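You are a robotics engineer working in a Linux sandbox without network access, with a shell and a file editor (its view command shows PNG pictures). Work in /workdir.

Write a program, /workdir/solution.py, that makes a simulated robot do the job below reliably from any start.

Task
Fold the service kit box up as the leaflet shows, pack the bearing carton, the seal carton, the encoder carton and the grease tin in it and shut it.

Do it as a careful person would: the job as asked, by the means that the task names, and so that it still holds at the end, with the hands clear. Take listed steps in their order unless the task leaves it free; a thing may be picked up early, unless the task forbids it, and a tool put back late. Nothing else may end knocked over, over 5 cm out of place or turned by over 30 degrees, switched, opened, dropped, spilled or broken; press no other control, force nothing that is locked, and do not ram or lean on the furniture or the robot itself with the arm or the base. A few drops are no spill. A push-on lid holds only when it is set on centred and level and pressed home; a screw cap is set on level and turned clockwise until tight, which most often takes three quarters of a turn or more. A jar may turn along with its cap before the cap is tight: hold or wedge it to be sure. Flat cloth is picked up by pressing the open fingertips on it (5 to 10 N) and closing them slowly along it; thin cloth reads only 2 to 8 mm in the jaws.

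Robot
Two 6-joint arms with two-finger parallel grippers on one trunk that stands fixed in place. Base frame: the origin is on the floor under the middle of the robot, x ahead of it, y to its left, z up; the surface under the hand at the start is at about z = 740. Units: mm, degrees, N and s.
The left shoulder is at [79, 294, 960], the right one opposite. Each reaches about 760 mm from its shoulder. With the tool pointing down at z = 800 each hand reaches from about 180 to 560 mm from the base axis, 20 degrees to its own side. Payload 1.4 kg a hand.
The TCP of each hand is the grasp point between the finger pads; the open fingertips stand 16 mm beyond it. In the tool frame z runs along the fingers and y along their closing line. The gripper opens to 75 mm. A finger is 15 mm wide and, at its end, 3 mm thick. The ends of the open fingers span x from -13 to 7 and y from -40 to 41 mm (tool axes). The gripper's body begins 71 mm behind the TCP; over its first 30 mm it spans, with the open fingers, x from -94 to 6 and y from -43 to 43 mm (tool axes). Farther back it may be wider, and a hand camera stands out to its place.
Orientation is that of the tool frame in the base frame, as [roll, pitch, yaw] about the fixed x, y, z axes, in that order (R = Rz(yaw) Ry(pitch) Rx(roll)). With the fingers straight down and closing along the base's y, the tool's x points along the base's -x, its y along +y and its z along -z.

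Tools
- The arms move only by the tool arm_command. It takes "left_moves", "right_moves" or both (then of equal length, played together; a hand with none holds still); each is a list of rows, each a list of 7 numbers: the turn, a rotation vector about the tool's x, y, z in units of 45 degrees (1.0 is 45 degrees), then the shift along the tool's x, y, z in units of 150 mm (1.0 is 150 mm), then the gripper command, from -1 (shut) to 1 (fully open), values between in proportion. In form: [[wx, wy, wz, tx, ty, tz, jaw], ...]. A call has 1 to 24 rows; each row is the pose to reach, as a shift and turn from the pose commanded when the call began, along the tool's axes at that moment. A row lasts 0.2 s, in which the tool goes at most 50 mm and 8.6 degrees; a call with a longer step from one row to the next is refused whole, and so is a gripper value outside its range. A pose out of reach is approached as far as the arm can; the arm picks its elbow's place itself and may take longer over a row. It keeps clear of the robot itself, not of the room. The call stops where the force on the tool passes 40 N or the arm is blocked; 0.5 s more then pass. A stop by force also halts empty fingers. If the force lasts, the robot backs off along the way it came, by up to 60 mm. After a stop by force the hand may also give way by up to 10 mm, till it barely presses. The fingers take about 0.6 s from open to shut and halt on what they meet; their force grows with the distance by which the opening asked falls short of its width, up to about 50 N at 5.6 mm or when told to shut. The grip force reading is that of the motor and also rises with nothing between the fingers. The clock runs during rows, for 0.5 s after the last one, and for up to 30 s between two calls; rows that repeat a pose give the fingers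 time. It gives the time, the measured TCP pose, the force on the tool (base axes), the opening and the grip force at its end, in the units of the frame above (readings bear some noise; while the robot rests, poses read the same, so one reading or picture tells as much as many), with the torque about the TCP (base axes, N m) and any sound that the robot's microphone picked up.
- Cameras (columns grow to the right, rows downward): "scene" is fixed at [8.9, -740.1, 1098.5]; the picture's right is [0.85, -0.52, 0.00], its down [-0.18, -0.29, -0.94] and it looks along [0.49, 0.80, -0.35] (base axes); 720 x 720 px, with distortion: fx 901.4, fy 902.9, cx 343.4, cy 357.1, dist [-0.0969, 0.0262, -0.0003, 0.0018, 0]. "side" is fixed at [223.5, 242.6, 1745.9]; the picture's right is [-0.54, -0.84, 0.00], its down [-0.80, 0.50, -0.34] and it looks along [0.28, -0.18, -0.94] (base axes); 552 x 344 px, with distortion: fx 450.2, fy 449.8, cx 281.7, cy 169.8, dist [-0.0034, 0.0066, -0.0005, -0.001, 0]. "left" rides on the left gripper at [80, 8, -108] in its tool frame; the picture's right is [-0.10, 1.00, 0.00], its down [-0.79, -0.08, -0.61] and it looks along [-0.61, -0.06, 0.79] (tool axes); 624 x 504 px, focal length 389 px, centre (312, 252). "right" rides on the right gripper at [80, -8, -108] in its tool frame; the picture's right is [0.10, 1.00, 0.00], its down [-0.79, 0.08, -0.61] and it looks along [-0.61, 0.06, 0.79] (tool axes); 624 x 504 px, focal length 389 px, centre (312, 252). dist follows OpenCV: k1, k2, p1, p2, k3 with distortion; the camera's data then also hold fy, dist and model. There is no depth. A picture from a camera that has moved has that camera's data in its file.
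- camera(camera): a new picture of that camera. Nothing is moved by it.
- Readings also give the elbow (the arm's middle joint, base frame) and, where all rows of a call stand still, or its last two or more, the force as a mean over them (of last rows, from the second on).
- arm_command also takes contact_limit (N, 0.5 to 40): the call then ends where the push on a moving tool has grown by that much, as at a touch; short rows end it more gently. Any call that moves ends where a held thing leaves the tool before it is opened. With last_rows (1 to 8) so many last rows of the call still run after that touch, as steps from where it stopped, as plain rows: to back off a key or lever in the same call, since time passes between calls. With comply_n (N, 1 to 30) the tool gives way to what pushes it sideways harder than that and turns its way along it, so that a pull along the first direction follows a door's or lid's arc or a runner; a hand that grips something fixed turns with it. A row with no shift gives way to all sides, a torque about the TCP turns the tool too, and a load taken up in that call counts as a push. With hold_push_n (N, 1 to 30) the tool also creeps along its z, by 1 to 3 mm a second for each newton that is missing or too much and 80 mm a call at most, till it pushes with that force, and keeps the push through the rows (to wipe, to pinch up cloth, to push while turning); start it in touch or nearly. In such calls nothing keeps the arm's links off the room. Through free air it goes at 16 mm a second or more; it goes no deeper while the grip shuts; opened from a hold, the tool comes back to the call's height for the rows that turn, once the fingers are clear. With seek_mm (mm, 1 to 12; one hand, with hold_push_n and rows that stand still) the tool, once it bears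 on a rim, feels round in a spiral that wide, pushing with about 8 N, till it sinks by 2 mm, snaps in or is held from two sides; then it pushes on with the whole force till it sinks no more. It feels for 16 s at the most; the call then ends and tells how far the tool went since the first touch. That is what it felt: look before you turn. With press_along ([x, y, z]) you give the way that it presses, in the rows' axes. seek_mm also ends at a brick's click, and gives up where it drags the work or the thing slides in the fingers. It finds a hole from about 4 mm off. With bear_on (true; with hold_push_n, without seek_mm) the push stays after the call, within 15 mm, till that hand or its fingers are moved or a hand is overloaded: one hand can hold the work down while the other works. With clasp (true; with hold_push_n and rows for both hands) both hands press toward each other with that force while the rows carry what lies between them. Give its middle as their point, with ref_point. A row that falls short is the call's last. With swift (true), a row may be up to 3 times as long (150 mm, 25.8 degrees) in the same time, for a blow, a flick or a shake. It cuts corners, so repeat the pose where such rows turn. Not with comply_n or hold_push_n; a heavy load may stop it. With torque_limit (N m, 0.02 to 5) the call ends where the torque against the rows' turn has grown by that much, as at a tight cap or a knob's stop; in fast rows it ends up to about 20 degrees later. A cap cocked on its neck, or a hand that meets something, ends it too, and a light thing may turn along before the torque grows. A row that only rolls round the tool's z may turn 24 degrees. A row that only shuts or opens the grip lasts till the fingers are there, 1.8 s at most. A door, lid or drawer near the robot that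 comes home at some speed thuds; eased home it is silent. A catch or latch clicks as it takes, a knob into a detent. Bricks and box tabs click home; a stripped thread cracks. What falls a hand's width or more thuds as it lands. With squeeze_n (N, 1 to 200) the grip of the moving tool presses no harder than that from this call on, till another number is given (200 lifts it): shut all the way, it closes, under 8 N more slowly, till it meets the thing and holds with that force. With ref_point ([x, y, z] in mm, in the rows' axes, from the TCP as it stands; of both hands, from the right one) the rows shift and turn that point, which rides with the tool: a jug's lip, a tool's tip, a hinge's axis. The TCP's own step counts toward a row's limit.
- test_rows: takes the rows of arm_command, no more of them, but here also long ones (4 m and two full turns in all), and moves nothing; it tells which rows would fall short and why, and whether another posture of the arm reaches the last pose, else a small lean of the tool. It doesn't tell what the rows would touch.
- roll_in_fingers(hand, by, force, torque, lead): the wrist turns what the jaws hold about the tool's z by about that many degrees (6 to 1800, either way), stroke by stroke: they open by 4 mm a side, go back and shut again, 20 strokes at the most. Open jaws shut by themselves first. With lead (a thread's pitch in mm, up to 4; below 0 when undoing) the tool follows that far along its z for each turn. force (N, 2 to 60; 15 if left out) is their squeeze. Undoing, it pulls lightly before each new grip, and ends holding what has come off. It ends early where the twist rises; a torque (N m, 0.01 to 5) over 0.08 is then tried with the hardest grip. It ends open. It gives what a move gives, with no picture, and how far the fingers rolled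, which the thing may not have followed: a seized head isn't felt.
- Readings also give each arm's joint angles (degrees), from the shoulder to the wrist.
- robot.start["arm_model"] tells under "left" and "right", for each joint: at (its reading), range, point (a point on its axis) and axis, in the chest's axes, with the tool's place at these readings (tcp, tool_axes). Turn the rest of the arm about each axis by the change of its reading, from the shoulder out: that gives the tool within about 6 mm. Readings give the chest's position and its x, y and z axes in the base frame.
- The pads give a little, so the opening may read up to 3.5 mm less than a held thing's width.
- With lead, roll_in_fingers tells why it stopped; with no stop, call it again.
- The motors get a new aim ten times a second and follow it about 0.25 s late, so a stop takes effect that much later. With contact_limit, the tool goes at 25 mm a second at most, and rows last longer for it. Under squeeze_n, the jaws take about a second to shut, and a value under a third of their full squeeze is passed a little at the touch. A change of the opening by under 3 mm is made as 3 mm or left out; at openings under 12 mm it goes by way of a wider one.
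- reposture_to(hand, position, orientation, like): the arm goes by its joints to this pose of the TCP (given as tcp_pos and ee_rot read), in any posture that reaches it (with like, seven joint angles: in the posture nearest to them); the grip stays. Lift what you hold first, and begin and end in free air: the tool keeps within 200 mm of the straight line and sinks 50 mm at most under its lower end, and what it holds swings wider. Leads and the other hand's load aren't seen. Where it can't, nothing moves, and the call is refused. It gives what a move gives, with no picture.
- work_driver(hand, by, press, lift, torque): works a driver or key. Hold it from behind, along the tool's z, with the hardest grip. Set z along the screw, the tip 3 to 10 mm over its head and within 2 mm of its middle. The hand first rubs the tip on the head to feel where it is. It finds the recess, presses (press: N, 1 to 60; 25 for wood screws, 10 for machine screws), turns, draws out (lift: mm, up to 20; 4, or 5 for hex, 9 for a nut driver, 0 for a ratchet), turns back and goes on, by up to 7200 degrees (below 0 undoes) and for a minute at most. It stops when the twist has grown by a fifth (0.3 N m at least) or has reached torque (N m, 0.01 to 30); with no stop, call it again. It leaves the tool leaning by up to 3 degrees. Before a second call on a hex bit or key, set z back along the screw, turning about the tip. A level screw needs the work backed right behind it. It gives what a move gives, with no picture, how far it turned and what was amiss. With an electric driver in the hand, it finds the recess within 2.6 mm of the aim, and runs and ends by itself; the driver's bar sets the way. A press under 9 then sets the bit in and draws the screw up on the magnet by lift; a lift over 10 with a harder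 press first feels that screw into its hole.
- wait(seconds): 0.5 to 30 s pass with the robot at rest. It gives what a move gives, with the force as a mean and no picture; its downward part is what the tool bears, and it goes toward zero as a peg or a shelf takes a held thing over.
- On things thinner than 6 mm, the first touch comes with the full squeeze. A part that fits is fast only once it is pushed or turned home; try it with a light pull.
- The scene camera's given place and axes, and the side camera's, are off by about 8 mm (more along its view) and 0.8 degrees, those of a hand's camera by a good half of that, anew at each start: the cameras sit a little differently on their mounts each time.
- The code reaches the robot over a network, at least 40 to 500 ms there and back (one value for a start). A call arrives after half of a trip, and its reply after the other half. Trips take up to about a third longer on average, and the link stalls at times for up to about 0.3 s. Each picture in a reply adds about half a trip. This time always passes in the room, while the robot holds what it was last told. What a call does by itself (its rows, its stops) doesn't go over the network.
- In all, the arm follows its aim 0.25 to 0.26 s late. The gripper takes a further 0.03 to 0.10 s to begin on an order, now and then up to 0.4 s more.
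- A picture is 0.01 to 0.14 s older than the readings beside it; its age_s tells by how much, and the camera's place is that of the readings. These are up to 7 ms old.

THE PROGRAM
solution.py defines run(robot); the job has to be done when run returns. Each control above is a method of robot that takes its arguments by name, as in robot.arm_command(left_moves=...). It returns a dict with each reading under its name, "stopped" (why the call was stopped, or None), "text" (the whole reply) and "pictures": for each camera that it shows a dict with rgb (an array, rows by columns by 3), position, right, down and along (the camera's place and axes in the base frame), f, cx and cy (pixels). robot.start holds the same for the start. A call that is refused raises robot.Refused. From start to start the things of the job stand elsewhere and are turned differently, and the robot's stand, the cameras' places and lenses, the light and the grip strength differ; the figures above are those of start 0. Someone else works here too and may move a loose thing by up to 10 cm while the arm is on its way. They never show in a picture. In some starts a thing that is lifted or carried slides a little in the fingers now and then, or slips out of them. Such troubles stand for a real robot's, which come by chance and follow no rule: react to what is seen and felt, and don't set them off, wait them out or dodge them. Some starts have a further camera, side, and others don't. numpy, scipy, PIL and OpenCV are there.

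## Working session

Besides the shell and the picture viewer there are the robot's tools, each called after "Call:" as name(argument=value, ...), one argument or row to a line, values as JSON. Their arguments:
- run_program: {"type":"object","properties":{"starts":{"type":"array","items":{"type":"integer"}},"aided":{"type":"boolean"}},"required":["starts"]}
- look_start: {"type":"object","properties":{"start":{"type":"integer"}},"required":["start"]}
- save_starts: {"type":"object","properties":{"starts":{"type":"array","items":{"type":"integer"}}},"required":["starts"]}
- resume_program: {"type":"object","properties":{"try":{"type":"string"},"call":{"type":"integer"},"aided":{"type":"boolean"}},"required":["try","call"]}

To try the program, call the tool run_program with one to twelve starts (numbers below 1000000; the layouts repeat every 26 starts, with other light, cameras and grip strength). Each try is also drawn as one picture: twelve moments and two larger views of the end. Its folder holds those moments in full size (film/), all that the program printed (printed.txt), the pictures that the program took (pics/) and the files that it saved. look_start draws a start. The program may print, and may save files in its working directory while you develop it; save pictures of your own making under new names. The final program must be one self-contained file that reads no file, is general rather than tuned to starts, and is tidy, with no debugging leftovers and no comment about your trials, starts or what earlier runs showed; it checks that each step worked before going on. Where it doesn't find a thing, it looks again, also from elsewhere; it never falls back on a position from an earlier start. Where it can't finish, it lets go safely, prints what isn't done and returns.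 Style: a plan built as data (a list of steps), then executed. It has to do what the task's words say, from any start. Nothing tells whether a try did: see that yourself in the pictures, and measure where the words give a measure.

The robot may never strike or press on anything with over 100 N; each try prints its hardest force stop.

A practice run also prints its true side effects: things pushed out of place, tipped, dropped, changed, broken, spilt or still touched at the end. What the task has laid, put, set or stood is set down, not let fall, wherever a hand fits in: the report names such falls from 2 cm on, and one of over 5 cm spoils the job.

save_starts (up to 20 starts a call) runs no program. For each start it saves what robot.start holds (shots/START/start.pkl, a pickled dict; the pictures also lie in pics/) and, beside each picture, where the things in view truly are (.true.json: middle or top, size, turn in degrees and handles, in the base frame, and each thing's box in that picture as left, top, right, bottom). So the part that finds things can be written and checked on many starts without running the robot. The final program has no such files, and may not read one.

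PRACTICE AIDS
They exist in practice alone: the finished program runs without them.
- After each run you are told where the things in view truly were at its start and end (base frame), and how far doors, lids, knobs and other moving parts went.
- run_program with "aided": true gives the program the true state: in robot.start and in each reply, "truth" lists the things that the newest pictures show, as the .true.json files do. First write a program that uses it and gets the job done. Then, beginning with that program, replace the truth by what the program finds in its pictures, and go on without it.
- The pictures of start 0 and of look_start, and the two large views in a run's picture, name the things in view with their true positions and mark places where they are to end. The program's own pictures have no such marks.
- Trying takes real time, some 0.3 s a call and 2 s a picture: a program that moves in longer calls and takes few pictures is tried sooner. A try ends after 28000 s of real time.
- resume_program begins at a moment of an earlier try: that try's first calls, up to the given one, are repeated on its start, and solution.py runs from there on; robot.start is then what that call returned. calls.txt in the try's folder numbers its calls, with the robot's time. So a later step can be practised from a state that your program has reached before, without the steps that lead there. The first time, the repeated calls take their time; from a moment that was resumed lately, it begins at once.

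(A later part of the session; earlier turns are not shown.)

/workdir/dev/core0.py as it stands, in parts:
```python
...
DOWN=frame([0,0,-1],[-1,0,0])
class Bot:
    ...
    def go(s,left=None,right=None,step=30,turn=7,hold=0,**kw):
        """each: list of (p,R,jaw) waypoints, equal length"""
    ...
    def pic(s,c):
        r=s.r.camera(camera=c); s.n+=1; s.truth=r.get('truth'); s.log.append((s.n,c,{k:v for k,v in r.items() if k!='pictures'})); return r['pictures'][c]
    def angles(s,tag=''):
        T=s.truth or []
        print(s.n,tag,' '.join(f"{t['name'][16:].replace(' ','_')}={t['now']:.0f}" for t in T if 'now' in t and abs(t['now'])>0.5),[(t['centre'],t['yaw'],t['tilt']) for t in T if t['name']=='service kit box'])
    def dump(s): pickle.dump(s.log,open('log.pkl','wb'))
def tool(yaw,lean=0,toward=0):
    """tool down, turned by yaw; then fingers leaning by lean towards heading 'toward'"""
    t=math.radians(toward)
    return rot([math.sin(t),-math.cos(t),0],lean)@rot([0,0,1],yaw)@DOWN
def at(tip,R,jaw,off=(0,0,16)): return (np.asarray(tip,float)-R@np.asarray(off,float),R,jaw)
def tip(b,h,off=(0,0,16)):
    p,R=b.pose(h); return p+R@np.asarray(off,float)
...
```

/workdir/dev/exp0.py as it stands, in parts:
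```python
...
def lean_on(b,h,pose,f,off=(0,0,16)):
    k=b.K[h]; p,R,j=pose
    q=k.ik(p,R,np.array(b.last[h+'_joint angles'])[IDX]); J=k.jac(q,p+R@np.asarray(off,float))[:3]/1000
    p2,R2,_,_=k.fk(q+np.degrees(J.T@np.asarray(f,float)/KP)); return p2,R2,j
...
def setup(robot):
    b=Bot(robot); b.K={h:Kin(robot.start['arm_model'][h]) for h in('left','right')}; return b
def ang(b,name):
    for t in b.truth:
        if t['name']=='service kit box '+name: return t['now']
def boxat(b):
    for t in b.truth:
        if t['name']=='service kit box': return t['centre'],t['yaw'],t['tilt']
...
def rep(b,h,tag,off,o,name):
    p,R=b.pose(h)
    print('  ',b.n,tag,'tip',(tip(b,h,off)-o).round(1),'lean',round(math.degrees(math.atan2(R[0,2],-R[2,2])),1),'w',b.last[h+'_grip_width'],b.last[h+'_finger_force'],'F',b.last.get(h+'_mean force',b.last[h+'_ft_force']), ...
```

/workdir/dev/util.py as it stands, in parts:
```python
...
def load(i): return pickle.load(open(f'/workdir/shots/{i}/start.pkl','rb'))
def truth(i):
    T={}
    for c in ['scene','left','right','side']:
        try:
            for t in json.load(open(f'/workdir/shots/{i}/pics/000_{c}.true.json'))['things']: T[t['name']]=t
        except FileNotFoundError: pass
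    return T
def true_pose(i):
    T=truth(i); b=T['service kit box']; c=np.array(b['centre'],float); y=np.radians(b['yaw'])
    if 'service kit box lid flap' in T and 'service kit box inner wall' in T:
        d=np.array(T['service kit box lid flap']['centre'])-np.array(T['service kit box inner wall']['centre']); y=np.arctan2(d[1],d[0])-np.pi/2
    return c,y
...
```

```bash
cd /workdir; ls; ls dev runs; cat dev/core0.py; cat dev/kin0.py; cat dev/exp0.py; cat dev/mk0.sh
```

```text
dev
pics
runs
shots
solution.py
start0
tmp
dev:
core0.py
exp0.py
kin0.py
mk0.sh
sheet.py
util.py

runs:
003_start0
004_start0
005_start25
006_start17
007_start17
008_start17
009_start17
010_start17
011_start17
012_start25
013_start17
014_start17
import math, time, pickle, os
import numpy as np, cv2
from scipy.spatial.transform import Rotation as Rot
def unit(v):
    v=np.asarray(v,float); return v/np.linalg.norm(v)
def rot(axis,deg): return Rot.from_rotvec(unit(axis)*math.radians(deg)).as_matrix()
def logm(R): return np.degrees(Rot.from_matrix(R).as_rotvec())
def expm(w): return Rot.from_rotvec(np.radians(w)).as_matrix()
def frame(z,x):
    z=unit(z); x=np.asarray(x,float); x=unit(x-z*(x@z)); return np.column_stack([x,np.cross(z,x),z])
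DOWN=frame([0,0,-1],[-1,0,0])
class Bot:
    def __init__(s,robot):
        s.r=robot; s.last=robot.start; s.cmd={}; s.jaw={}; s.n=0; s.log=[]; s.truth=robot.start.get('truth')
        for h in('left','right'):
            s.cmd[h]=s.pose(h); s.jaw[h]=75 if s.last[h+'_grip_width']>70 else 0
    def pose(s,h):
        return np.array(s.last[h+'_tcp_pos'],float),Rot.from_euler('xyz',s.last[h+'_ee_rot'],degrees=True).as_matrix()
    def go(s,left=None,right=None,step=30,turn=7,hold=0,**kw):
        """each: list of (p,R,jaw) waypoints, equal length"""
        W={h:w for h,w in(('left',left),('right',right)) if w}
        rows={h:[] for h in W}; cur={h:(*s.cmd[h],s.jaw[h]) for h in W}
        for k in range(len(next(iter(W.values())))):
            tg={h:tuple(c if w is None else w for w,c in zip(W[h][k],cur[h])) for h in W}
            n=max(1,*[max(math.ceil(np.linalg.norm(np.asarray(tg[h][0])-cur[h][0])/step),math.ceil(np.linalg.norm(logm(cur[h][1].T@tg[h][1]))/turn)) for h in W])
            for h in W:
                p0,R0,j0=cur[h]; p1,R1,j1=tg[h]; p1=np.asarray(p1,float); w=logm(R0.T@R1)
                for i in range(1,n+1): rows[h].append((p0+(p1-p0)*i/n,R0@expm(w*i/n),j0+(j1-j0)*i/n))
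                cur[h]=(p1,R1,j1)
        for h in W: rows[h]+=[rows[h][-1]]*hold
        N=len(next(iter(rows.values())))
        for a in range(0,N,24):
            args={}
            for h in W:
                p0,R0=s.cmd[h]
                args[h+'_moves']=[[*map(float,logm(R0.T@R)/45),*map(float,R0.T@(p-p0)/150),float(np.clip(j/37.5-1,-1,1))] for p,R,j in rows[h][a:a+24]]
            r=s.r.arm_command(**args,**kw); s.last=r; s.n+=1; s.truth=r.get('truth')
            s.log.append((s.n,{h:rows[h][a:a+24][-1] for h in W},{k:v for k,v in r.items() if k!='pictures'}))
            for h in W:
                p,R,j=rows[h][a:a+24][-1]; s.jaw[h]=j
                s.cmd[h]=s.pose(h) if r['stopped'] else (p,R)
            for x in r['text'].split('\n'):
                if 'reach' in x or 'sound' in x: print('   !',s.n,x)
            if r['stopped']: print('   stopped:',r['stopped']); break
        return r
    def show(s,h,tag=''):
        p,R=s.pose(h); pc,Rc=s.cmd[h]
        print(s.n,tag,h,p.round(1),'err',(p-pc).round(1),logm(R@Rc.T).round(1),'F',s.last[h+'_ft_force'],s.last.get(h+'_mean force',''),'w',s.last[h+'_grip_width'],'q',s.last[h+'_joint angles'])
    def pic(s,c):
        r=s.r.camera(camera=c); s.n+=1; s.truth=r.get('truth'); s.log.append((s.n,c,{k:v for k,v in r.items() if k!='pictures'})); return r['pictures'][c]
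    def angles(s,tag=''):
        T=s.truth or []
        print(s.n,tag,' '.join(f"{t['name'][16:].replace(' ','_')}={t['now']:.0f}" for t in T if 'now' in t and abs(t['now'])>0.5),[(t['centre'],t['yaw'],t['tilt']) for t in T if t['name']=='service kit box'])
    def dump(s): pickle.dump(s.log,open('log.pkl','wb'))
def tool(yaw,lean=0,toward=0):
    """tool down, turned by yaw; then fingers leaning by lean towards heading 'toward'"""
    t=math.radians(toward)
    return rot([math.sin(t),-math.cos(t),0],lean)@rot([0,0,1],yaw)@DOWN
def at(tip,R,jaw,off=(0,0,16)): return (np.asarray(tip,float)-R@np.asarray(off,float),R,jaw)
def tip(b,h,off=(0,0,16)):
    p,R=b.pose(h); return p+R@np.asarray(off,float)
def touch(b,h,xy,R,jaw,off=(0,0,16),z0=765):
    b.go(**{h:[at([*xy,z0+40],R,jaw,off),at([*xy,z0],R,jaw,off)]})
    b.go(**{h:[at([*xy,722],R,jaw,off)]},step=5,contact_limit=5); b.show(h,'touch'); return tip(b,h,off)[2]
def press(b,h,n):
    b.go(**{h:[(None,None,None)]},hold=4,hold_push_n=n,bear_on=True); b.show(h,'press')
from core0 import *
IDX=[0,1,3,4,5,6]
class Kin:
    def __init__(s,m,chest=(0,0,960)):
        s.q0=np.array(m['at'])[IDX]; s.lim=np.array(m['range'])[IDX]; s.P=np.array(m['point'])[IDX]+chest; s.A=np.array([unit(a) for a in np.array(m['axis'])[IDX]])
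        s.tcp=np.array(m['tcp'])+chest; u,_,v=np.linalg.svd(np.array(m['tool_axes']).T); s.R=u@v
    def fk(s,q):
        R=np.eye(3); t=np.zeros(3); P=[];A=[]
        for i in range(6):
            P.append(R@s.P[i]+t); A.append(R@s.A[i]); Ri=rot(s.A[i],q[i]-s.q0[i]); t=t+R@(s.P[i]-Ri@s.P[i]); R=R@Ri
        return R@s.tcp+t,R@s.R,np.array(P),np.array(A)
    def jac(s,q,pt=None):
        p,R,P,A=s.fk(q); pt=p if pt is None else pt
        return np.vstack([np.cross(A,pt-P).T,A.T])
    def ik(s,p,R,q):
        q=np.array(q,float)
        for _ in range(30):
            p1,R1,P,A=s.fk(q); e=np.r_[p-p1,np.radians(logm(R@R1.T))]
            J=np.vstack([np.cross(A,p1-P).T,A.T]); d=np.degrees(np.linalg.solve(J,e)); q+=d*min(1,20/abs(d).max())
            if abs(d).max()<1e-3: break
        return q
KP=np.array([80,80,80,20,10,10.])
def lean_on(b,h,pose,f,off=(0,0,16)):
    k=b.K[h]; p,R,j=pose
    q=k.ik(p,R,np.array(b.last[h+'_joint angles'])[IDX]); J=k.jac(q,p+R@np.asarray(off,float))[:3]/1000
    p2,R2,_,_=k.fk(q+np.degrees(J.T@np.asarray(f,float)/KP)); return p2,R2,j
def land(b,h,xy,R,jaw,f=3,off=(0,0,16)):
    b.go(**{h:[at([*xy,810],R,jaw,off),at([*xy,755],R,jaw,off)]})
    b.go(**{h:[lean_on(b,h,at([*xy,738],R,jaw,off),[0,0,-f],off)]},step=5,hold=2); b.show(h,'land'); t=tip(b,h,off); print('   tip',t.round(1)); return t
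def setup(robot):
    b=Bot(robot); b.K={h:Kin(robot.start['arm_model'][h]) for h in('left','right')}; return b
def ang(b,name):
    for t in b.truth:
        if t['name']=='service kit box '+name: return t['now']
def boxat(b):
    for t in b.truth:
        if t['name']=='service kit box': return t['centre'],t['yaw'],t['tilt']
def wrench_on(b,h,pose,f,off=(0,0,16),m=(0,0,0)):
    k=b.K[h]; p,R,j=pose
    q=k.ik(p,R,np.array(b.last[h+'_joint angles'])[IDX]); J=k.jac(q,p+R@np.asarray(off,float))
    p2,R2,_,_=k.fk(q+np.degrees((J[:3].T@np.asarray(f,float)/1000+J[3:].T@np.asarray(m,float))/KP)); return p2,R2,j
def rep(b,h,tag,off,o,name):
    p,R=b.pose(h)
    print('  ',b.n,tag,'tip',(tip(b,h,off)-o).round(1),'lean',round(math.degrees(math.atan2(R[0,2],-R[2,2])),1),'w',b.last[h+'_grip_width'],b.last[h+'_finger_force'],'F',b.last.get(h+'_mean force',b.last[h+'_ft_force']),'M',b.last[h+'_wrist_torque'],'ANG',ang(b,name),boxat(b))
cd /workdir; (cat dev/core0.py; tail -n +2 dev/kin0.py; cat dev/exp0.py; cat) > solution.py
```

```bash
cd /workdir; cat dev/util.py; cat dev/sheet.py; tail -60 solution.py; ls shots/17 shots/17/pics; cat shots/17/pics/000_scene.true.json | head -150
```

```text
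import json,pickle,numpy as np,cv2
def load(i): return pickle.load(open(f'/workdir/shots/{i}/start.pkl','rb'))
def truth(i):
    T={}
    for c in ['scene','left','right','side']:
        try:
            for t in json.load(open(f'/workdir/shots/{i}/pics/000_{c}.true.json'))['things']: T[t['name']]=t
        except FileNotFoundError: pass
    return T
def true_pose(i):
    T=truth(i); b=T['service kit box']; c=np.array(b['centre'],float); y=np.radians(b['yaw'])
    if 'service kit box lid flap' in T and 'service kit box inner wall' in T:
        d=np.array(T['service kit box lid flap']['centre'])-np.array(T['service kit box inner wall']['centre']); y=np.arctan2(d[1],d[0])-np.pi/2
    return c,y
def proj(p,P):
    P=np.asarray(P,float); d=P-np.array(p['position'])
    z=d@np.array(p['along']); x=d@np.array(p['right'])/z; y=d@np.array(p['down'])/z
    if 'dist' in p:
        k1,k2,p1,p2,k3=p['dist']; r2=x*x+y*y; s=1+k1*r2+k2*r2**2+k3*r2**3
        x,y=x*s+2*p1*x*y+p2*(r2+2*x*x), y*s+p1*(r2+2*y*y)+2*p2*x*y
    return np.stack([p['f']*x+p['cx'],p.get('fy',p['f'])*y+p['cy']],-1)
def loadpic(path):
    p=json.load(open(path.replace('.png','.json'))); p['rgb']=cv2.imread(path)[:,:,::-1].copy()
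    for k in ('position','right','down','along'): p[k]=np.array(p[k])
    return p
def save(name,rgb): cv2.imwrite('/workdir/tmp/'+name+'.png',np.ascontiguousarray(rgb[:,:,::-1]) if rgb.ndim==3 else rgb)
import sys,glob,cv2,numpy as np,re
run=sorted(glob.glob(f'/workdir/runs/{sys.argv[1]}*'))[-1]; pat=sys.argv[2] if len(sys.argv)>2 else ''
lo=int(sys.argv[3]) if len(sys.argv)>3 else 1; hi=int(sys.argv[4]) if len(sys.argv)>4 else 99999
W=int(sys.argv[5]) if len(sys.argv)>5 else 600; C=int(sys.argv[6]) if len(sys.argv)>6 else 3
fs=[f for f in glob.glob(run+'/pics/*.png') if re.search(pat,f.split('/')[-1]) and lo<=int(f.split('/')[-1].split('_')[0])<=hi]
fs.sort(key=lambda f:int(f.split('/')[-1].split('_')[0]))
ims=[]
for f in fs:
    im=cv2.imread(f); s=W/im.shape[1]; im=cv2.resize(im,None,fx=s,fy=s,interpolation=cv2.INTER_AREA); im=im[:,:W]
    cv2.putText(im,f.split('/')[-1][:-4],(5,18),0,0.6,(0,255,255),2); ims.append(im)
rows=[]
for i in range(0,len(ims),C):
    r=ims[i:i+C]; H=max(x.shape[0] for x in r); o=np.zeros((H,W*C,3),np.uint8)
    for k,x in enumerate(r): o[:x.shape[0],k*W:k*W+x.shape[1]]=x
    rows.append(o)
cv2.imwrite('/workdir/tmp/s.png',np.vstack(rows)); print(run,len(ims))
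        R=np.eye(3); t=np.zeros(3); P=[];A=[]
        for i in range(6):
            P.append(R@s.P[i]+t); A.append(R@s.A[i]); Ri=rot(s.A[i],q[i]-s.q0[i]); t=t+R@(s.P[i]-Ri@s.P[i]); R=R@Ri
        return R@s.tcp+t,R@s.R,np.array(P),np.array(A)
    def jac(s,q,pt=None):
        p,R,P,A=s.fk(q); pt=p if pt is None else pt
        return np.vstack([np.cross(A,pt-P).T,A.T])
    def ik(s,p,R,q):
        q=np.array(q,float)
        for _ in range(30):
            p1,R1,P,A=s.fk(q); e=np.r_[p-p1,np.radians(logm(R@R1.T))]
            J=np.vstack([np.cross(A,p1-P).T,A.T]); d=np.degrees(np.linalg.solve(J,e)); q+=d*min(1,20/abs(d).max())
            if abs(d).max()<1e-3: break
        return q
KP=np.array([80,80,80,20,10,10.])
def lean_on(b,h,pose,f,off=(0,0,16)):
    k=b.K[h]; p,R,j=pose
    q=k.ik(p,R,np.array(b.last[h+'_joint angles'])[IDX]); J=k.jac(q,p+R@np.asarray(off,float))[:3]/1000
    p2,R2,_,_=k.fk(q+np.degrees(J.T@np.asarray(f,float)/KP)); return p2,R2,j
def land(b,h,xy,R,jaw,f=3,off=(0,0,16)):
    b.go(**{h:[at([*xy,810],R,jaw,off),at([*xy,755],R,jaw,off)]})
    b.go(**{h:[lean_on(b,h,at([*xy,738],R,jaw,off),[0,0,-f],off)]},step=5,hold=2); b.show(h,'land'); t=tip(b,h,off); print('   tip',t.round(1)); return t
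def setup(robot):
    b=Bot(robot); b.K={h:Kin(robot.start['arm_model'][h]) for h in('left','right')}; return b
def ang(b,name):
    for t in b.truth:
        if t['name']=='service kit box '+name: return t['now']
def boxat(b):
    for t in b.truth:
        if t['name']=='service kit box': return t['centre'],t['yaw'],t['tilt']
def wrench_on(b,h,pose,f,off=(0,0,16),m=(0,0,0)):
    k=b.K[h]; p,R,j=pose
    q=k.ik(p,R,np.array(b.last[h+'_joint angles'])[IDX]); J=k.jac(q,p+R@np.asarray(off,float))
    p2,R2,_,_=k.fk(q+np.degrees((J[:3].T@np.asarray(f,float)/1000+J[3:].T@np.asarray(m,float))/KP)); return p2,R2,j
def rep(b,h,tag,off,o,name):
    p,R=b.pose(h)
    print('  ',b.n,tag,'tip',(tip(b,h,off)-o).round(1),'lean',round(math.degrees(math.atan2(R[0,2],-R[2,2])),1),'w',b.last[h+'_grip_width'],b.last[h+'_finger_force'],'F',b.last.get(h+'_mean force',b.last[h+'_ft_force']),'M',b.last[h+'_wrist_torque'],'ANG',ang(b,name),boxat(b))
def run(robot):
    b=setup(robot); name='left side'; h='right'
    b.go(left=[([350,330,950],DOWN,75)])
    c,yaw,_=boxat(b); hx=c[0]-91.5; y=c[1]-10; o=np.array([hx,y,743]); a=12; N=16
    fin=lambda w:(0,-w/2,16)
    R=tool(90,2,0)
    b.go(right=[at([hx+a,y,800],R,75,fin(75)),at([hx+a,y,752],R,75,fin(75)),at([hx+a,y,742],R,75,fin(75))],hold=1)
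    b.go(right=[lean_on(b,h,at([hx+a,y,743],R,75,fin(75)),[0,0,-N],(0,-20,16))],step=5,hold=2); rep(b,h,'land',fin(75),o,name)
    b.pic('right')
    t=tip(b,h,fin(75))
    for stroke in range(3):
        b.go(right=[lean_on(b,h,at(t,R,0,fin(69)),[0,0,-N],(0,-20,16))],hold=3,squeeze_n=30); w=b.last[h+'_grip_width']; rep(b,h,'squeeze',fin(w),o,name)
        b.pic('right')
        t=tip(b,h,fin(w))
        for ph in (10,20,30,42):
            w=b.last[h+'_grip_width']
            b.go(right=[lean_on(b,h,at(t,tool(90,2-ph,0),0,fin(w)),[0,0,-N],fin(w))],turn=4,hold=1); rep(b,h,ph,fin(b.last[h+'_grip_width']),o,name)
            if ang(b,name)<5: return
        b.pic('scene'); b.pic('right')
        b.go(right=[lean_on(b,h,at(t,tool(90,2-ph,0),75,fin(75)),[0,0,-N],fin(75))],hold=3); rep(b,h,'open',fin(75),o,name)
        b.go(right=[lean_on(b,h,at(t,R,75,fin(75)),[0,0,-N],(0,-20,16))],hold=2); rep(b,h,'upright',fin(75),o,name)
    for k in range(2): b.go(right=[(None,None,None)],hold=23); print(ang(b,'left side'))
    b.dump()
shots/17:
pics
start.pkl

shots/17/pics:
000_left.json
000_left.png
000_left.true.json
000_right.json
000_right.png
000_right.true.json
000_scene.json
000_scene.png
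000_scene.true.json
000_side.json
000_side.png
000_side.true.json
{"time_s": 0.0, "things": [{"name": "service kit box", "centre": [391.0, -77.0, 741.0], "size": [183.0, 163.0, 3.0], "yaw": 0.0, "tilt": 0, "foot_top_z": [740.0, 743.0], "box": [304, 358, 445, 420]}, {"name": "bearing carton", "centre": [302.0, -438.0, 748.0], "size": [44.0, 44.0, 17.0], "yaw": 109.0, "tilt": 0, "foot_top_z": [740.0, 757.0], "box": [223, 513, 269, 558]}, {"name": "service kit box inside", "top": [391.0, -75.0, 743.0], "size": [156.0, 126.0], "yaw": 0.0}, {"name": "seal carton", "centre": [438.0, -441.0, 748.0], "size": [50.0, 46.0, 16.0], "yaw": -105.0, "tilt": 0, "foot_top_z": [740.0, 756.0], "box": [345, 527, 407, 582]}, {"name": "encoder carton", "centre": [551.0, 367.0, 749.0], "size": [62.0, 46.0, 19.0], "yaw": 67.0, "tilt": 0, "foot_top_z": [740.0, 759.0], "box": [470, 279, 504, 300]}, {"name": "grease tin", "centre": [265.0, 311.0, 749.0], "size": [46.0, 46.0, 18.0], "yaw": 45.0, "tilt": 0, "foot_top_z": [740.0, 758.0], "box": [330, 282, 353, 297]}, {"name": "service kit box left back ear", "centre": [273.0, 31.0, 741.0], "handles": [[283.0, 54.0, 741.0]], "moves": "turns", "axis": [1.0, 0.0, 0.0], "pivot": [272.0, 2.0, 741.0], "now": 0.0, "shut_open": [90.0, 0.0], "box": [297, 342, 334, 359]}, {"name": "service kit box left lid wing", "centre": [284.0, 138.0, 741.0], "handles": [[267.0, 151.0, 741.0]], "moves": "turns", "axis": [0.0, 1.0, 0.0], "pivot": [304.0, 135.0, 741.0], "now": 0.0, "shut_open": [90.0, 0.0], "box": [319, 313, 352, 345]}, {"name": "service kit box back wall", "centre": [391.0, 31.0, 741.0], "moves": "turns", "axis": [1.0, 0.0, 0.0], "pivot": [391.0, 5.0, 741.0], "now": -0.0, "shut_open": [90.0, 0.0], "box": [329, 345, 445, 368]}, {"name": "service kit box left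 side", "centre": [272.0, -76.0, 741.0], "moves": "turns", "axis": [0.0, 1.0, 0.0], "pivot": [299.0, -77.0, 741.0], "now": 0.0, "shut_open": [90.0, 0.0], "box": [269, 356, 328, 408]}, {"name": "service kit box lid", "centre": [391.0, 134.0, 741.0], "moves": "turns", "axis": [1.0, 0.0, 0.0], "pivot": [391.0, 58.0, 741.0], "now": 0.0, "shut_open": [90.0, 0.0], "box": [337, 312, 448, 353]}, {"name": "service kit box left front ear", "centre": [272.0, -184.0, 741.0], "handles": [[283.0, -207.0, 741.0]], "moves": "turns", "axis": [-1.0, 0.0, 0.0], "pivot": [272.0, -155.0, 741.0], "now": -0.0, "shut_open": [90.0, 0.0], "box": [262, 403, 303, 430]}, {"name": "service kit box front wall", "centre": [390.0, -185.0, 741.0], "moves": "turns", "axis": [-1.0, 0.0, 0.0], "pivot": [390.0, -158.0, 741.0], "now": -0.0, "shut_open": [90.0, 0.0], "box": [295, 408, 438, 442]}, {"name": "service kit box wall top", "centre": [390.0, -215.0, 741.0], "moves": "turns", "axis": [-1.0, 0.0, 0.0], "pivot": [390.0, -211.0, 741.0], "now": -0.0, "shut_open": [90.0, 0.0], "box": [296, 427, 433, 443]}, {"name": "service kit box inner wall", "centre": [390.0, -244.0, 741.0], "handles": [[390.0, -262.0, 741.0]], "moves": "turns", "axis": [-1.0, 0.0, 0.0], "pivot": [390.0, -218.0, 741.0], "now": -0.0, "shut_open": [90.0, 0.0], "box": [288, 430, 433, 467]}, {"name": "service kit box lid flap", "centre": [391.0, 233.0, 741.0], "handles": [[391.0, 248.0, 741.0]], "moves": "turns", "axis": [1.0, 0.0, 0.0], "pivot": [391.0, 211.0, 741.0], "now": 0.0, "shut_open": [90.0, 0.0], "box": [356, 304, 445, 318]}]}
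```

View /workdir/start0/pics/000_scene.png

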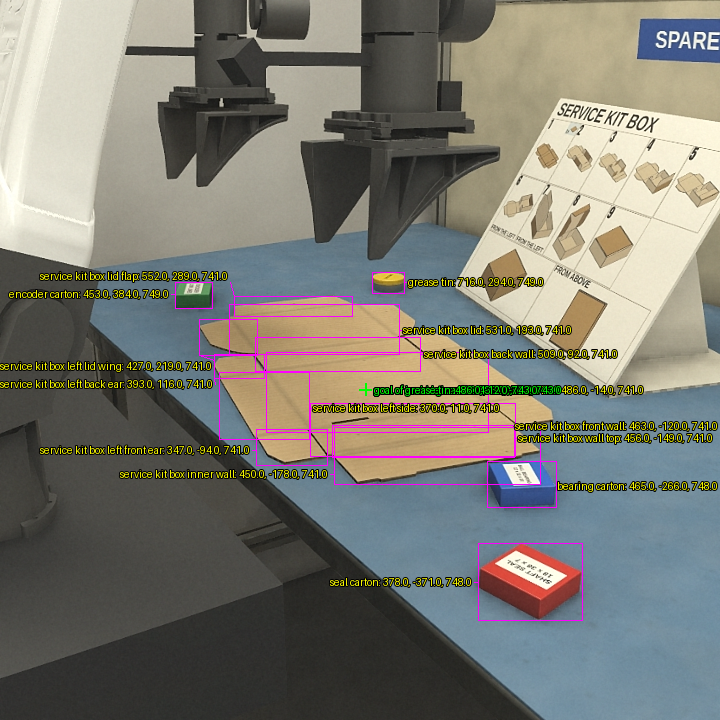

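```bash
cd /workdir; cat runs/013*/printed.txt; echo; cat runs/014*/printed.txt; python3 - <<E
import pickle
L=pickle.load(open('runs/013_start17/log.pkl','rb'))
for n,c,r in L[2:6]:
    print(n); print('\n'.join(l for l in r['text'].split('\n') if not l.startswith('left') and not l.startswith('chest'))[:900])
E
```

```text
   3 land tip [ 4.7 -3.5 -1.2] lean -0.6 w 74.9 0.0 F [-1.88, -1.29, 25.96] M [0.06, -0.92, 0.07] ANG 0.1 ([391.0, -77.0, 741.0], 0.0, 0)
   stopped: stopped in row 6 (right hand): the force on the tool passed its limit at 40 N (the readings are from after the stop); the commanded pose is now the measured one
   6 squeeze tip [ 2.2 -7.1  2.3] lean 2.1 w 58.2 0.0 F [2.78, 0.82, 24.48] M [0.0, -0.01, -0.01] ANG 0.1 ([387.0, -77.0, 741.0], 0.0, 0)
   8 4 tip [-5.9 -6.  -0.5] lean -2.6 w 49.6 10.7 F [-0.77, -0.09, 23.84] M [-0.12, -0.87, 0.06] ANG 3.5 ([387.0, -77.0, 741.0], 0.0, 0)
   9 8 tip [-5.7 -6.2 -0.4] lean -6.1 w 49.6 9.6 F [-0.9, 0.24, 23.68] M [-0.08, -0.9, 0.0] ANG 7.0 ([387.0, -77.0, 741.0], 0.0, 0)
   10 12 tip [-5.6 -6.1  0.3] lean -10.4 w 49.6 9.6 F [-1.28, 0.29, 23.62] M [-0.09, -0.9, -0.08] ANG 11.2 ([387.0, -77.0, 741.0], 0.0, 0)
   11 18 tip [-5.2 -5.8  1.1] lean -16.4 w 49.6 9.5 F [-0.55, 1.12, 22.59] M [-0.11, -0.84, -0.01] ANG 16.8 ([387.0, -77.0, 741.0], 0.0, 0)
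   12 25 tip [-9.3 -4.5  1.7] lean -22.8 w 33.6 0.1 F [1.44, 0.74, 21.49] M [0.02, -0.22, -0.04] ANG 1.0 ([385.0, -77.0, 742.0], 0.0, 0)
   15 open tip [-9.4 -5.2  1.4] lean -27.3 w 74.2 0.2 F [1.14, 2.48, 23.47] M [0.07, -0.75, 0.1] ANG 1.4 ([383.0, -77.0, 742.0], 0.0, 0)

   3 land tip [11.   2.8 -0.4] lean 1.0 w 74.6 0.0 F [3.22, 1.73, 15.55] M [-0.11, 0.44, 0.03] ANG 0.0 ([391.0, -77.0, 741.0], 0.0, 0)
   stopped: stopped in row 4 (right hand): the force on the tool passed its limit at 40 N (the readings are from after the stop); the commanded pose is now the measured one
   5 squeeze tip [-1.   1.3  2. ] lean 1.2 w 49.6 0.0 F [-0.55, -1.18, 16.39] M [0.0, 0.02, -0.01] ANG 0.8 ([391.0, -77.0, 741.0], 0.0, 0)
   7 10 tip [-15.    2.8   0.7] lean -7.2 w 14.7 0.9 F [-0.2, -1.7, 13.2] M [-0.08, -0.24, 0.1] ANG 0.0 ([389.0, -76.0, 742.0], 0.0, 0)
3
time: 8.9
right_tcp_pos: [266.9, -90.3, 758.2]
right_ee_rot: [179.4, -0.3, -90.2]
right_ft_force: [-2.4, -1.8, 26.1]
right_mean force: [-1.88, -1.29, 25.96]
right_wrist_torque: [0.06, -0.92, 0.07]
right_grip_width: 74.9
right_finger_force: 0.0
right_joint angles: [50.6, 31.9, 0.0, 119.3, 29.5, 89.7, -39.2]
right_elbow: [160.9, -177.0, 1184.0]
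right joints allow a turn about the tool's z of: [60.0, -10.0]
4
taken
5
taken
6
time: 11.4
right_tcp_pos: [272.0, -93.8, 760.2]
right_ee_rot: [-177.9, -0.9, -90.1]
right_ft_force: [0.1, 0.9, -0.6]
right_mean force: [2.78, 0.82, 24.48]
right_wrist_torque: [0.0, -0.01, -0.01]
right_grip_width: 58.2
right_finger_force: 0.0
right_joint angles: [50.8, 30.9, 0.0, 120.6, 27.8, 92.2, -39.1]
right_elbow: [158.0, -179.1, 1186.0]
right joints allow a turn about the tool's z of: [170.0, -40.0]
stops so far: 1, the hardest at 40 N
stopped in row 6 (right hand): the force on the tool passed its limit at 40 N (the readings are from after the stop); the commanded pose is now the measured one
```

```bash
cd /workdir; python3 - <<E
import sys; sys.path.insert(0,'dev')
from util import *
for i in range(26):
    c,y=true_pose(i); T=truth(i)
    u=np.array([np.cos(y),np.sin(y)]); 
    if u[0]<0: u=-u
    far=c[:2]+u*118
    d=[np.linalg.norm(far-np.array([60,s*300])) for s in (1,-1)]
    print(i,c[:2],round(np.degrees(y)),'far side dist L/R',np.round(d),'edge dist',round(c[:2]@u-145),[ (n[:3],T[n]['centre'][:2]) for n in ('bearing carton','seal carton','encoder carton','grease tin') if n in T])
E
```

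```text
0 [486. -14.] -12 far side dist L/R [639. 601.] edge dist 333 [('bea', [465.0, -266.0]), ('sea', [378.0, -371.0]), ('enc', [453.0, 384.0]), ('gre', [716.0, 294.0])]
1 [367. -51.] 17 far side dist L/R [526. 507.] edge dist 191 [('bea', [413.0, -451.0]), ('sea', [423.0, -371.0]), ('enc', [377.0, 376.0]), ('gre', [490.0, 183.0])]
2 [494. -39.] 17 far side dist L/R [626. 622.] edge dist 316 [('bea', [428.0, -493.0]), ('sea', [619.0, -381.0]), ('enc', [453.0, 408.0]), ('gre', [605.0, 320.0])]
3 [ 396. -126.] -21 far side dist L/R [647. 465.] edge dist 270 [('bea', [249.0, -349.0]), ('sea', [406.0, -490.0]), ('enc', [607.0, 362.0]), ('gre', [323.0, 404.0])]
4 [397. 138.] -181 far side dist L/R [484. 629.] edge dist 248 [('bea', [406.0, -265.0]), ('sea', [612.0, -259.0]), ('enc', [432.0, 418.0]), ('gre', [567.0, 480.0])]
5 [401. -96.] -20 far side dist L/R [628. 481.] edge dist 265 [('bea', [651.0, -328.0]), ('sea', [581.0, -176.0]), ('enc', [475.0, 305.0]), ('gre', [389.0, 347.0])]
6 [410. -35.] -154 far side dist L/R [537. 555.] edge dist 208 [('bea', [491.0, -432.0]), ('sea', [299.0, -423.0]), ('enc', [438.0, 250.0]), ('gre', [317.0, 313.0])]
7 [390. -52.] 167 far side dist L/R [584. 497.] edge dist 247 [('bea', [421.0, -436.0]), ('sea', [554.0, -277.0]), ('enc', [367.0, 255.0]), ('gre', [455.0, 322.0])]
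8 [389. -81.] 13 far side dist L/R [568. 507.] edge dist 216 [('bea', [468.0, -325.0]), ('sea', [383.0, -419.0]), ('enc', [424.0, 321.0]), ('gre', [627.0, 139.0])]
9 [335.  64.] -9 far side dist L/R [467. 522.] edge dist 176 [('bea', [356.0, -274.0]), ('sea', [432.0, -197.0]), ('enc', [557.0, 419.0]), ('gre', [493.0, 567.0])]
10 [391.  46.] -156 far side dist L/R [485. 590.] edge dist 231 [('bea', [677.0, -140.0]), ('sea', [285.0, -174.0]), ('enc', [573.0, 440.0]), ('gre', [453.0, 411.0])]
11 [451.  18.] 0 far side dist L/R [582. 600.] edge dist 306 [('bea', [354.0, -257.0]), ('sea', [552.0, -266.0]), ('enc', [383.0, 513.0]), ('gre', [322.0, 405.0])]
12 [373.  33.] 2 far side dist L/R [505. 547.] edge dist 229 [('bea', [631.0, -111.0]), ('sea', [333.0, -304.0]), ('enc', [513.0, 360.0]), ('gre', [294.0, 548.0])]
13 [534.  48.] 25 far side dist L/R [615. 704.] edge dist 359 [('bea', [588.0, -228.0]), ('sea', [730.0, -265.0]), ('enc', [463.0, 500.0]), ('gre', [372.0, 420.0])]
14 [ 469. -101.] -8 far side dist L/R [671. 557.] edge dist 333 [('bea', [482.0, -379.0]), ('sea', [766.0, -225.0]), ('enc', [486.0, 433.0]), ('gre', [501.0, 300.0])]
15 [498.  43.] -1 far side dist L/R [614. 652.] edge dist 352 [('bea', [551.0, -224.0]), ('sea', [456.0, -417.0]), ('enc', [402.0, 362.0]), ('gre', [523.0, 475.0])]
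16 [457. -97.] 16 far side dist L/R [628. 562.] edge dist 268 [('bea', [314.0, -314.0]), ('sea', [444.0, -500.0]), ('enc', [329.0, 366.0]), ('gre', [468.0, 282.0])]
17 [391. -77.] 0 far side dist L/R [586. 501.] edge dist 246 [('bea', [302.0, -438.0]), ('sea', [438.0, -441.0]), ('enc', [551.0, 367.0]), ('gre', [265.0, 311.0])]
18 [416. -52.] -27 far side dist L/R [614. 500.] edge dist 248 [('bea', [467.0, -306.0]), ('sea', [620.0, -286.0]), ('enc', [412.0, 479.0]), ('gre', [404.0, 397.0])]
19 [408. -65.] 6 far side dist L/R [585. 527.] edge dist 255 [('bea', [395.0, -310.0]), ('sea', [577.0, -257.0]), ('enc', [544.0, 314.0]), ('gre', [342.0, 326.0])]
20 [ 460. -165.] 24 far side dist L/R [657. 540.] edge dist 207 [('bea', [521.0, -507.0]), ('sea', [537.0, -420.0]), ('enc', [372.0, 332.0]), ('gre', [510.0, 288.0])]
21 [ 488. -151.] -8 far side dist L/R [718. 561.] edge dist 359 [('bea', [508.0, -480.0]), ('sea', [431.0, -436.0]), ('enc', [716.0, 341.0]), ('gre', [418.0, 253.0])]
22 [358. -40.] 14 far side dist L/R [517. 503.] edge dist 193 [('bea', [476.0, -356.0]), ('sea', [366.0, -389.0]), ('enc', [249.0, 346.0]), ('gre', [395.0, 337.0])]
23 [449.  16.] 37 far side dist L/R [528. 619.] edge dist 223 [('bea', [413.0, -463.0]), ('sea', [473.0, -262.0]), ('enc', [347.0, 398.0]), ('gre', [577.0, 384.0])]
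24 [431.  89.] -180 far side dist L/R [533. 625.] edge dist 286 [('bea', [601.0, -253.0]), ('sea', [444.0, -308.0]), ('enc', [487.0, 438.0]), ('gre', [538.0, 334.0])]
25 [457. -28.] 0 far side dist L/R [611. 582.] edge dist 312 [('bea', [384.0, -449.0]), ('sea', [611.0, -319.0]), ('enc', [603.0, 352.0]), ('gre', [466.0, 455.0])]
```

```bash
cd /workdir; bash dev/mk0.sh <<E
def run(robot):
    b=setup(robot); name='left side'; h='right'
    b.go(left=[([350,330,950],DOWN,75)])
    fin=lambda w:(0,-w/2,16)
    for a,N,S in((10,26,16),(10,30,22),(10,22,22)):
        c,yaw,_=boxat(b); hx=c[0]-91.5; y=c[1]-10; o=np.array([hx,y,743])
        print('trial',a,N,S)
        R=tool(90,2,0)
        b.go(right=[at([hx+a,y,800],R,75,fin(75)),at([hx+a,y,752],R,75,fin(75)),at([hx+a,y,742],R,75,fin(75))],hold=1)
        b.go(right=[lean_on(b,h,at([hx+a,y,743],R,75,fin(75)),[0,0,-8],(0,-20,16))],step=5,hold=1); rep(b,h,'land',fin(75),o,name)
        t=tip(b,h,fin(75))
        b.go(right=[lean_on(b,h,at(t,R,0,fin(63)),[0,0,-8],(0,-20,16))],hold=8,squeeze_n=3); w=b.last[h+'_grip_width']; rep(b,h,'squeeze',fin(w),o,name)
        t=tip(b,h,fin(w))
        b.go(right=[lean_on(b,h,at(t,R,0,fin(w)),[0,0,-N],fin(w))],step=10,hold=1); w=b.last[h+'_grip_width']; rep(b,h,'press',fin(w),o,name)
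        b.go(right=[(None,None,0)],hold=3,squeeze_n=S); w=b.last[h+'_grip_width']; rep(b,h,'S',fin(w),o,name)
        b.pic('right')
        t=tip(b,h,fin(w)); ok=True
        for ph in (6,12,18,24,30,36,42):
            w=b.last[h+'_grip_width']
            b.go(right=[lean_on(b,h,at(t,tool(90,2-ph,0),0,fin(w)),[0,0,-N],fin(w))],turn=4,hold=2); rep(b,h,ph,fin(b.last[h+'_grip_width']),o,name)
            if ang(b,name)<ph/3: ok=False; break
        b.pic('scene'); b.pic('right')
        b.go(right=[lean_on(b,h,at(t,tool(90,2-ph,0),75,fin(75)),[0,0,-N],fin(75))],hold=3); rep(b,h,'open',fin(75),o,name)
        b.go(right=[lean_on(b,h,at(t,R,75,fin(75)),[0,0,-N],(0,-20,16))],hold=2); rep(b,h,'upright',fin(75),o,name)
        b.go(right=[at([hx+a,y,800],R,75,fin(75))],hold=2); b.pic('scene'); b.angles('free')
        if ok: break
    b.dump()
E
```

```text
(no output)
```

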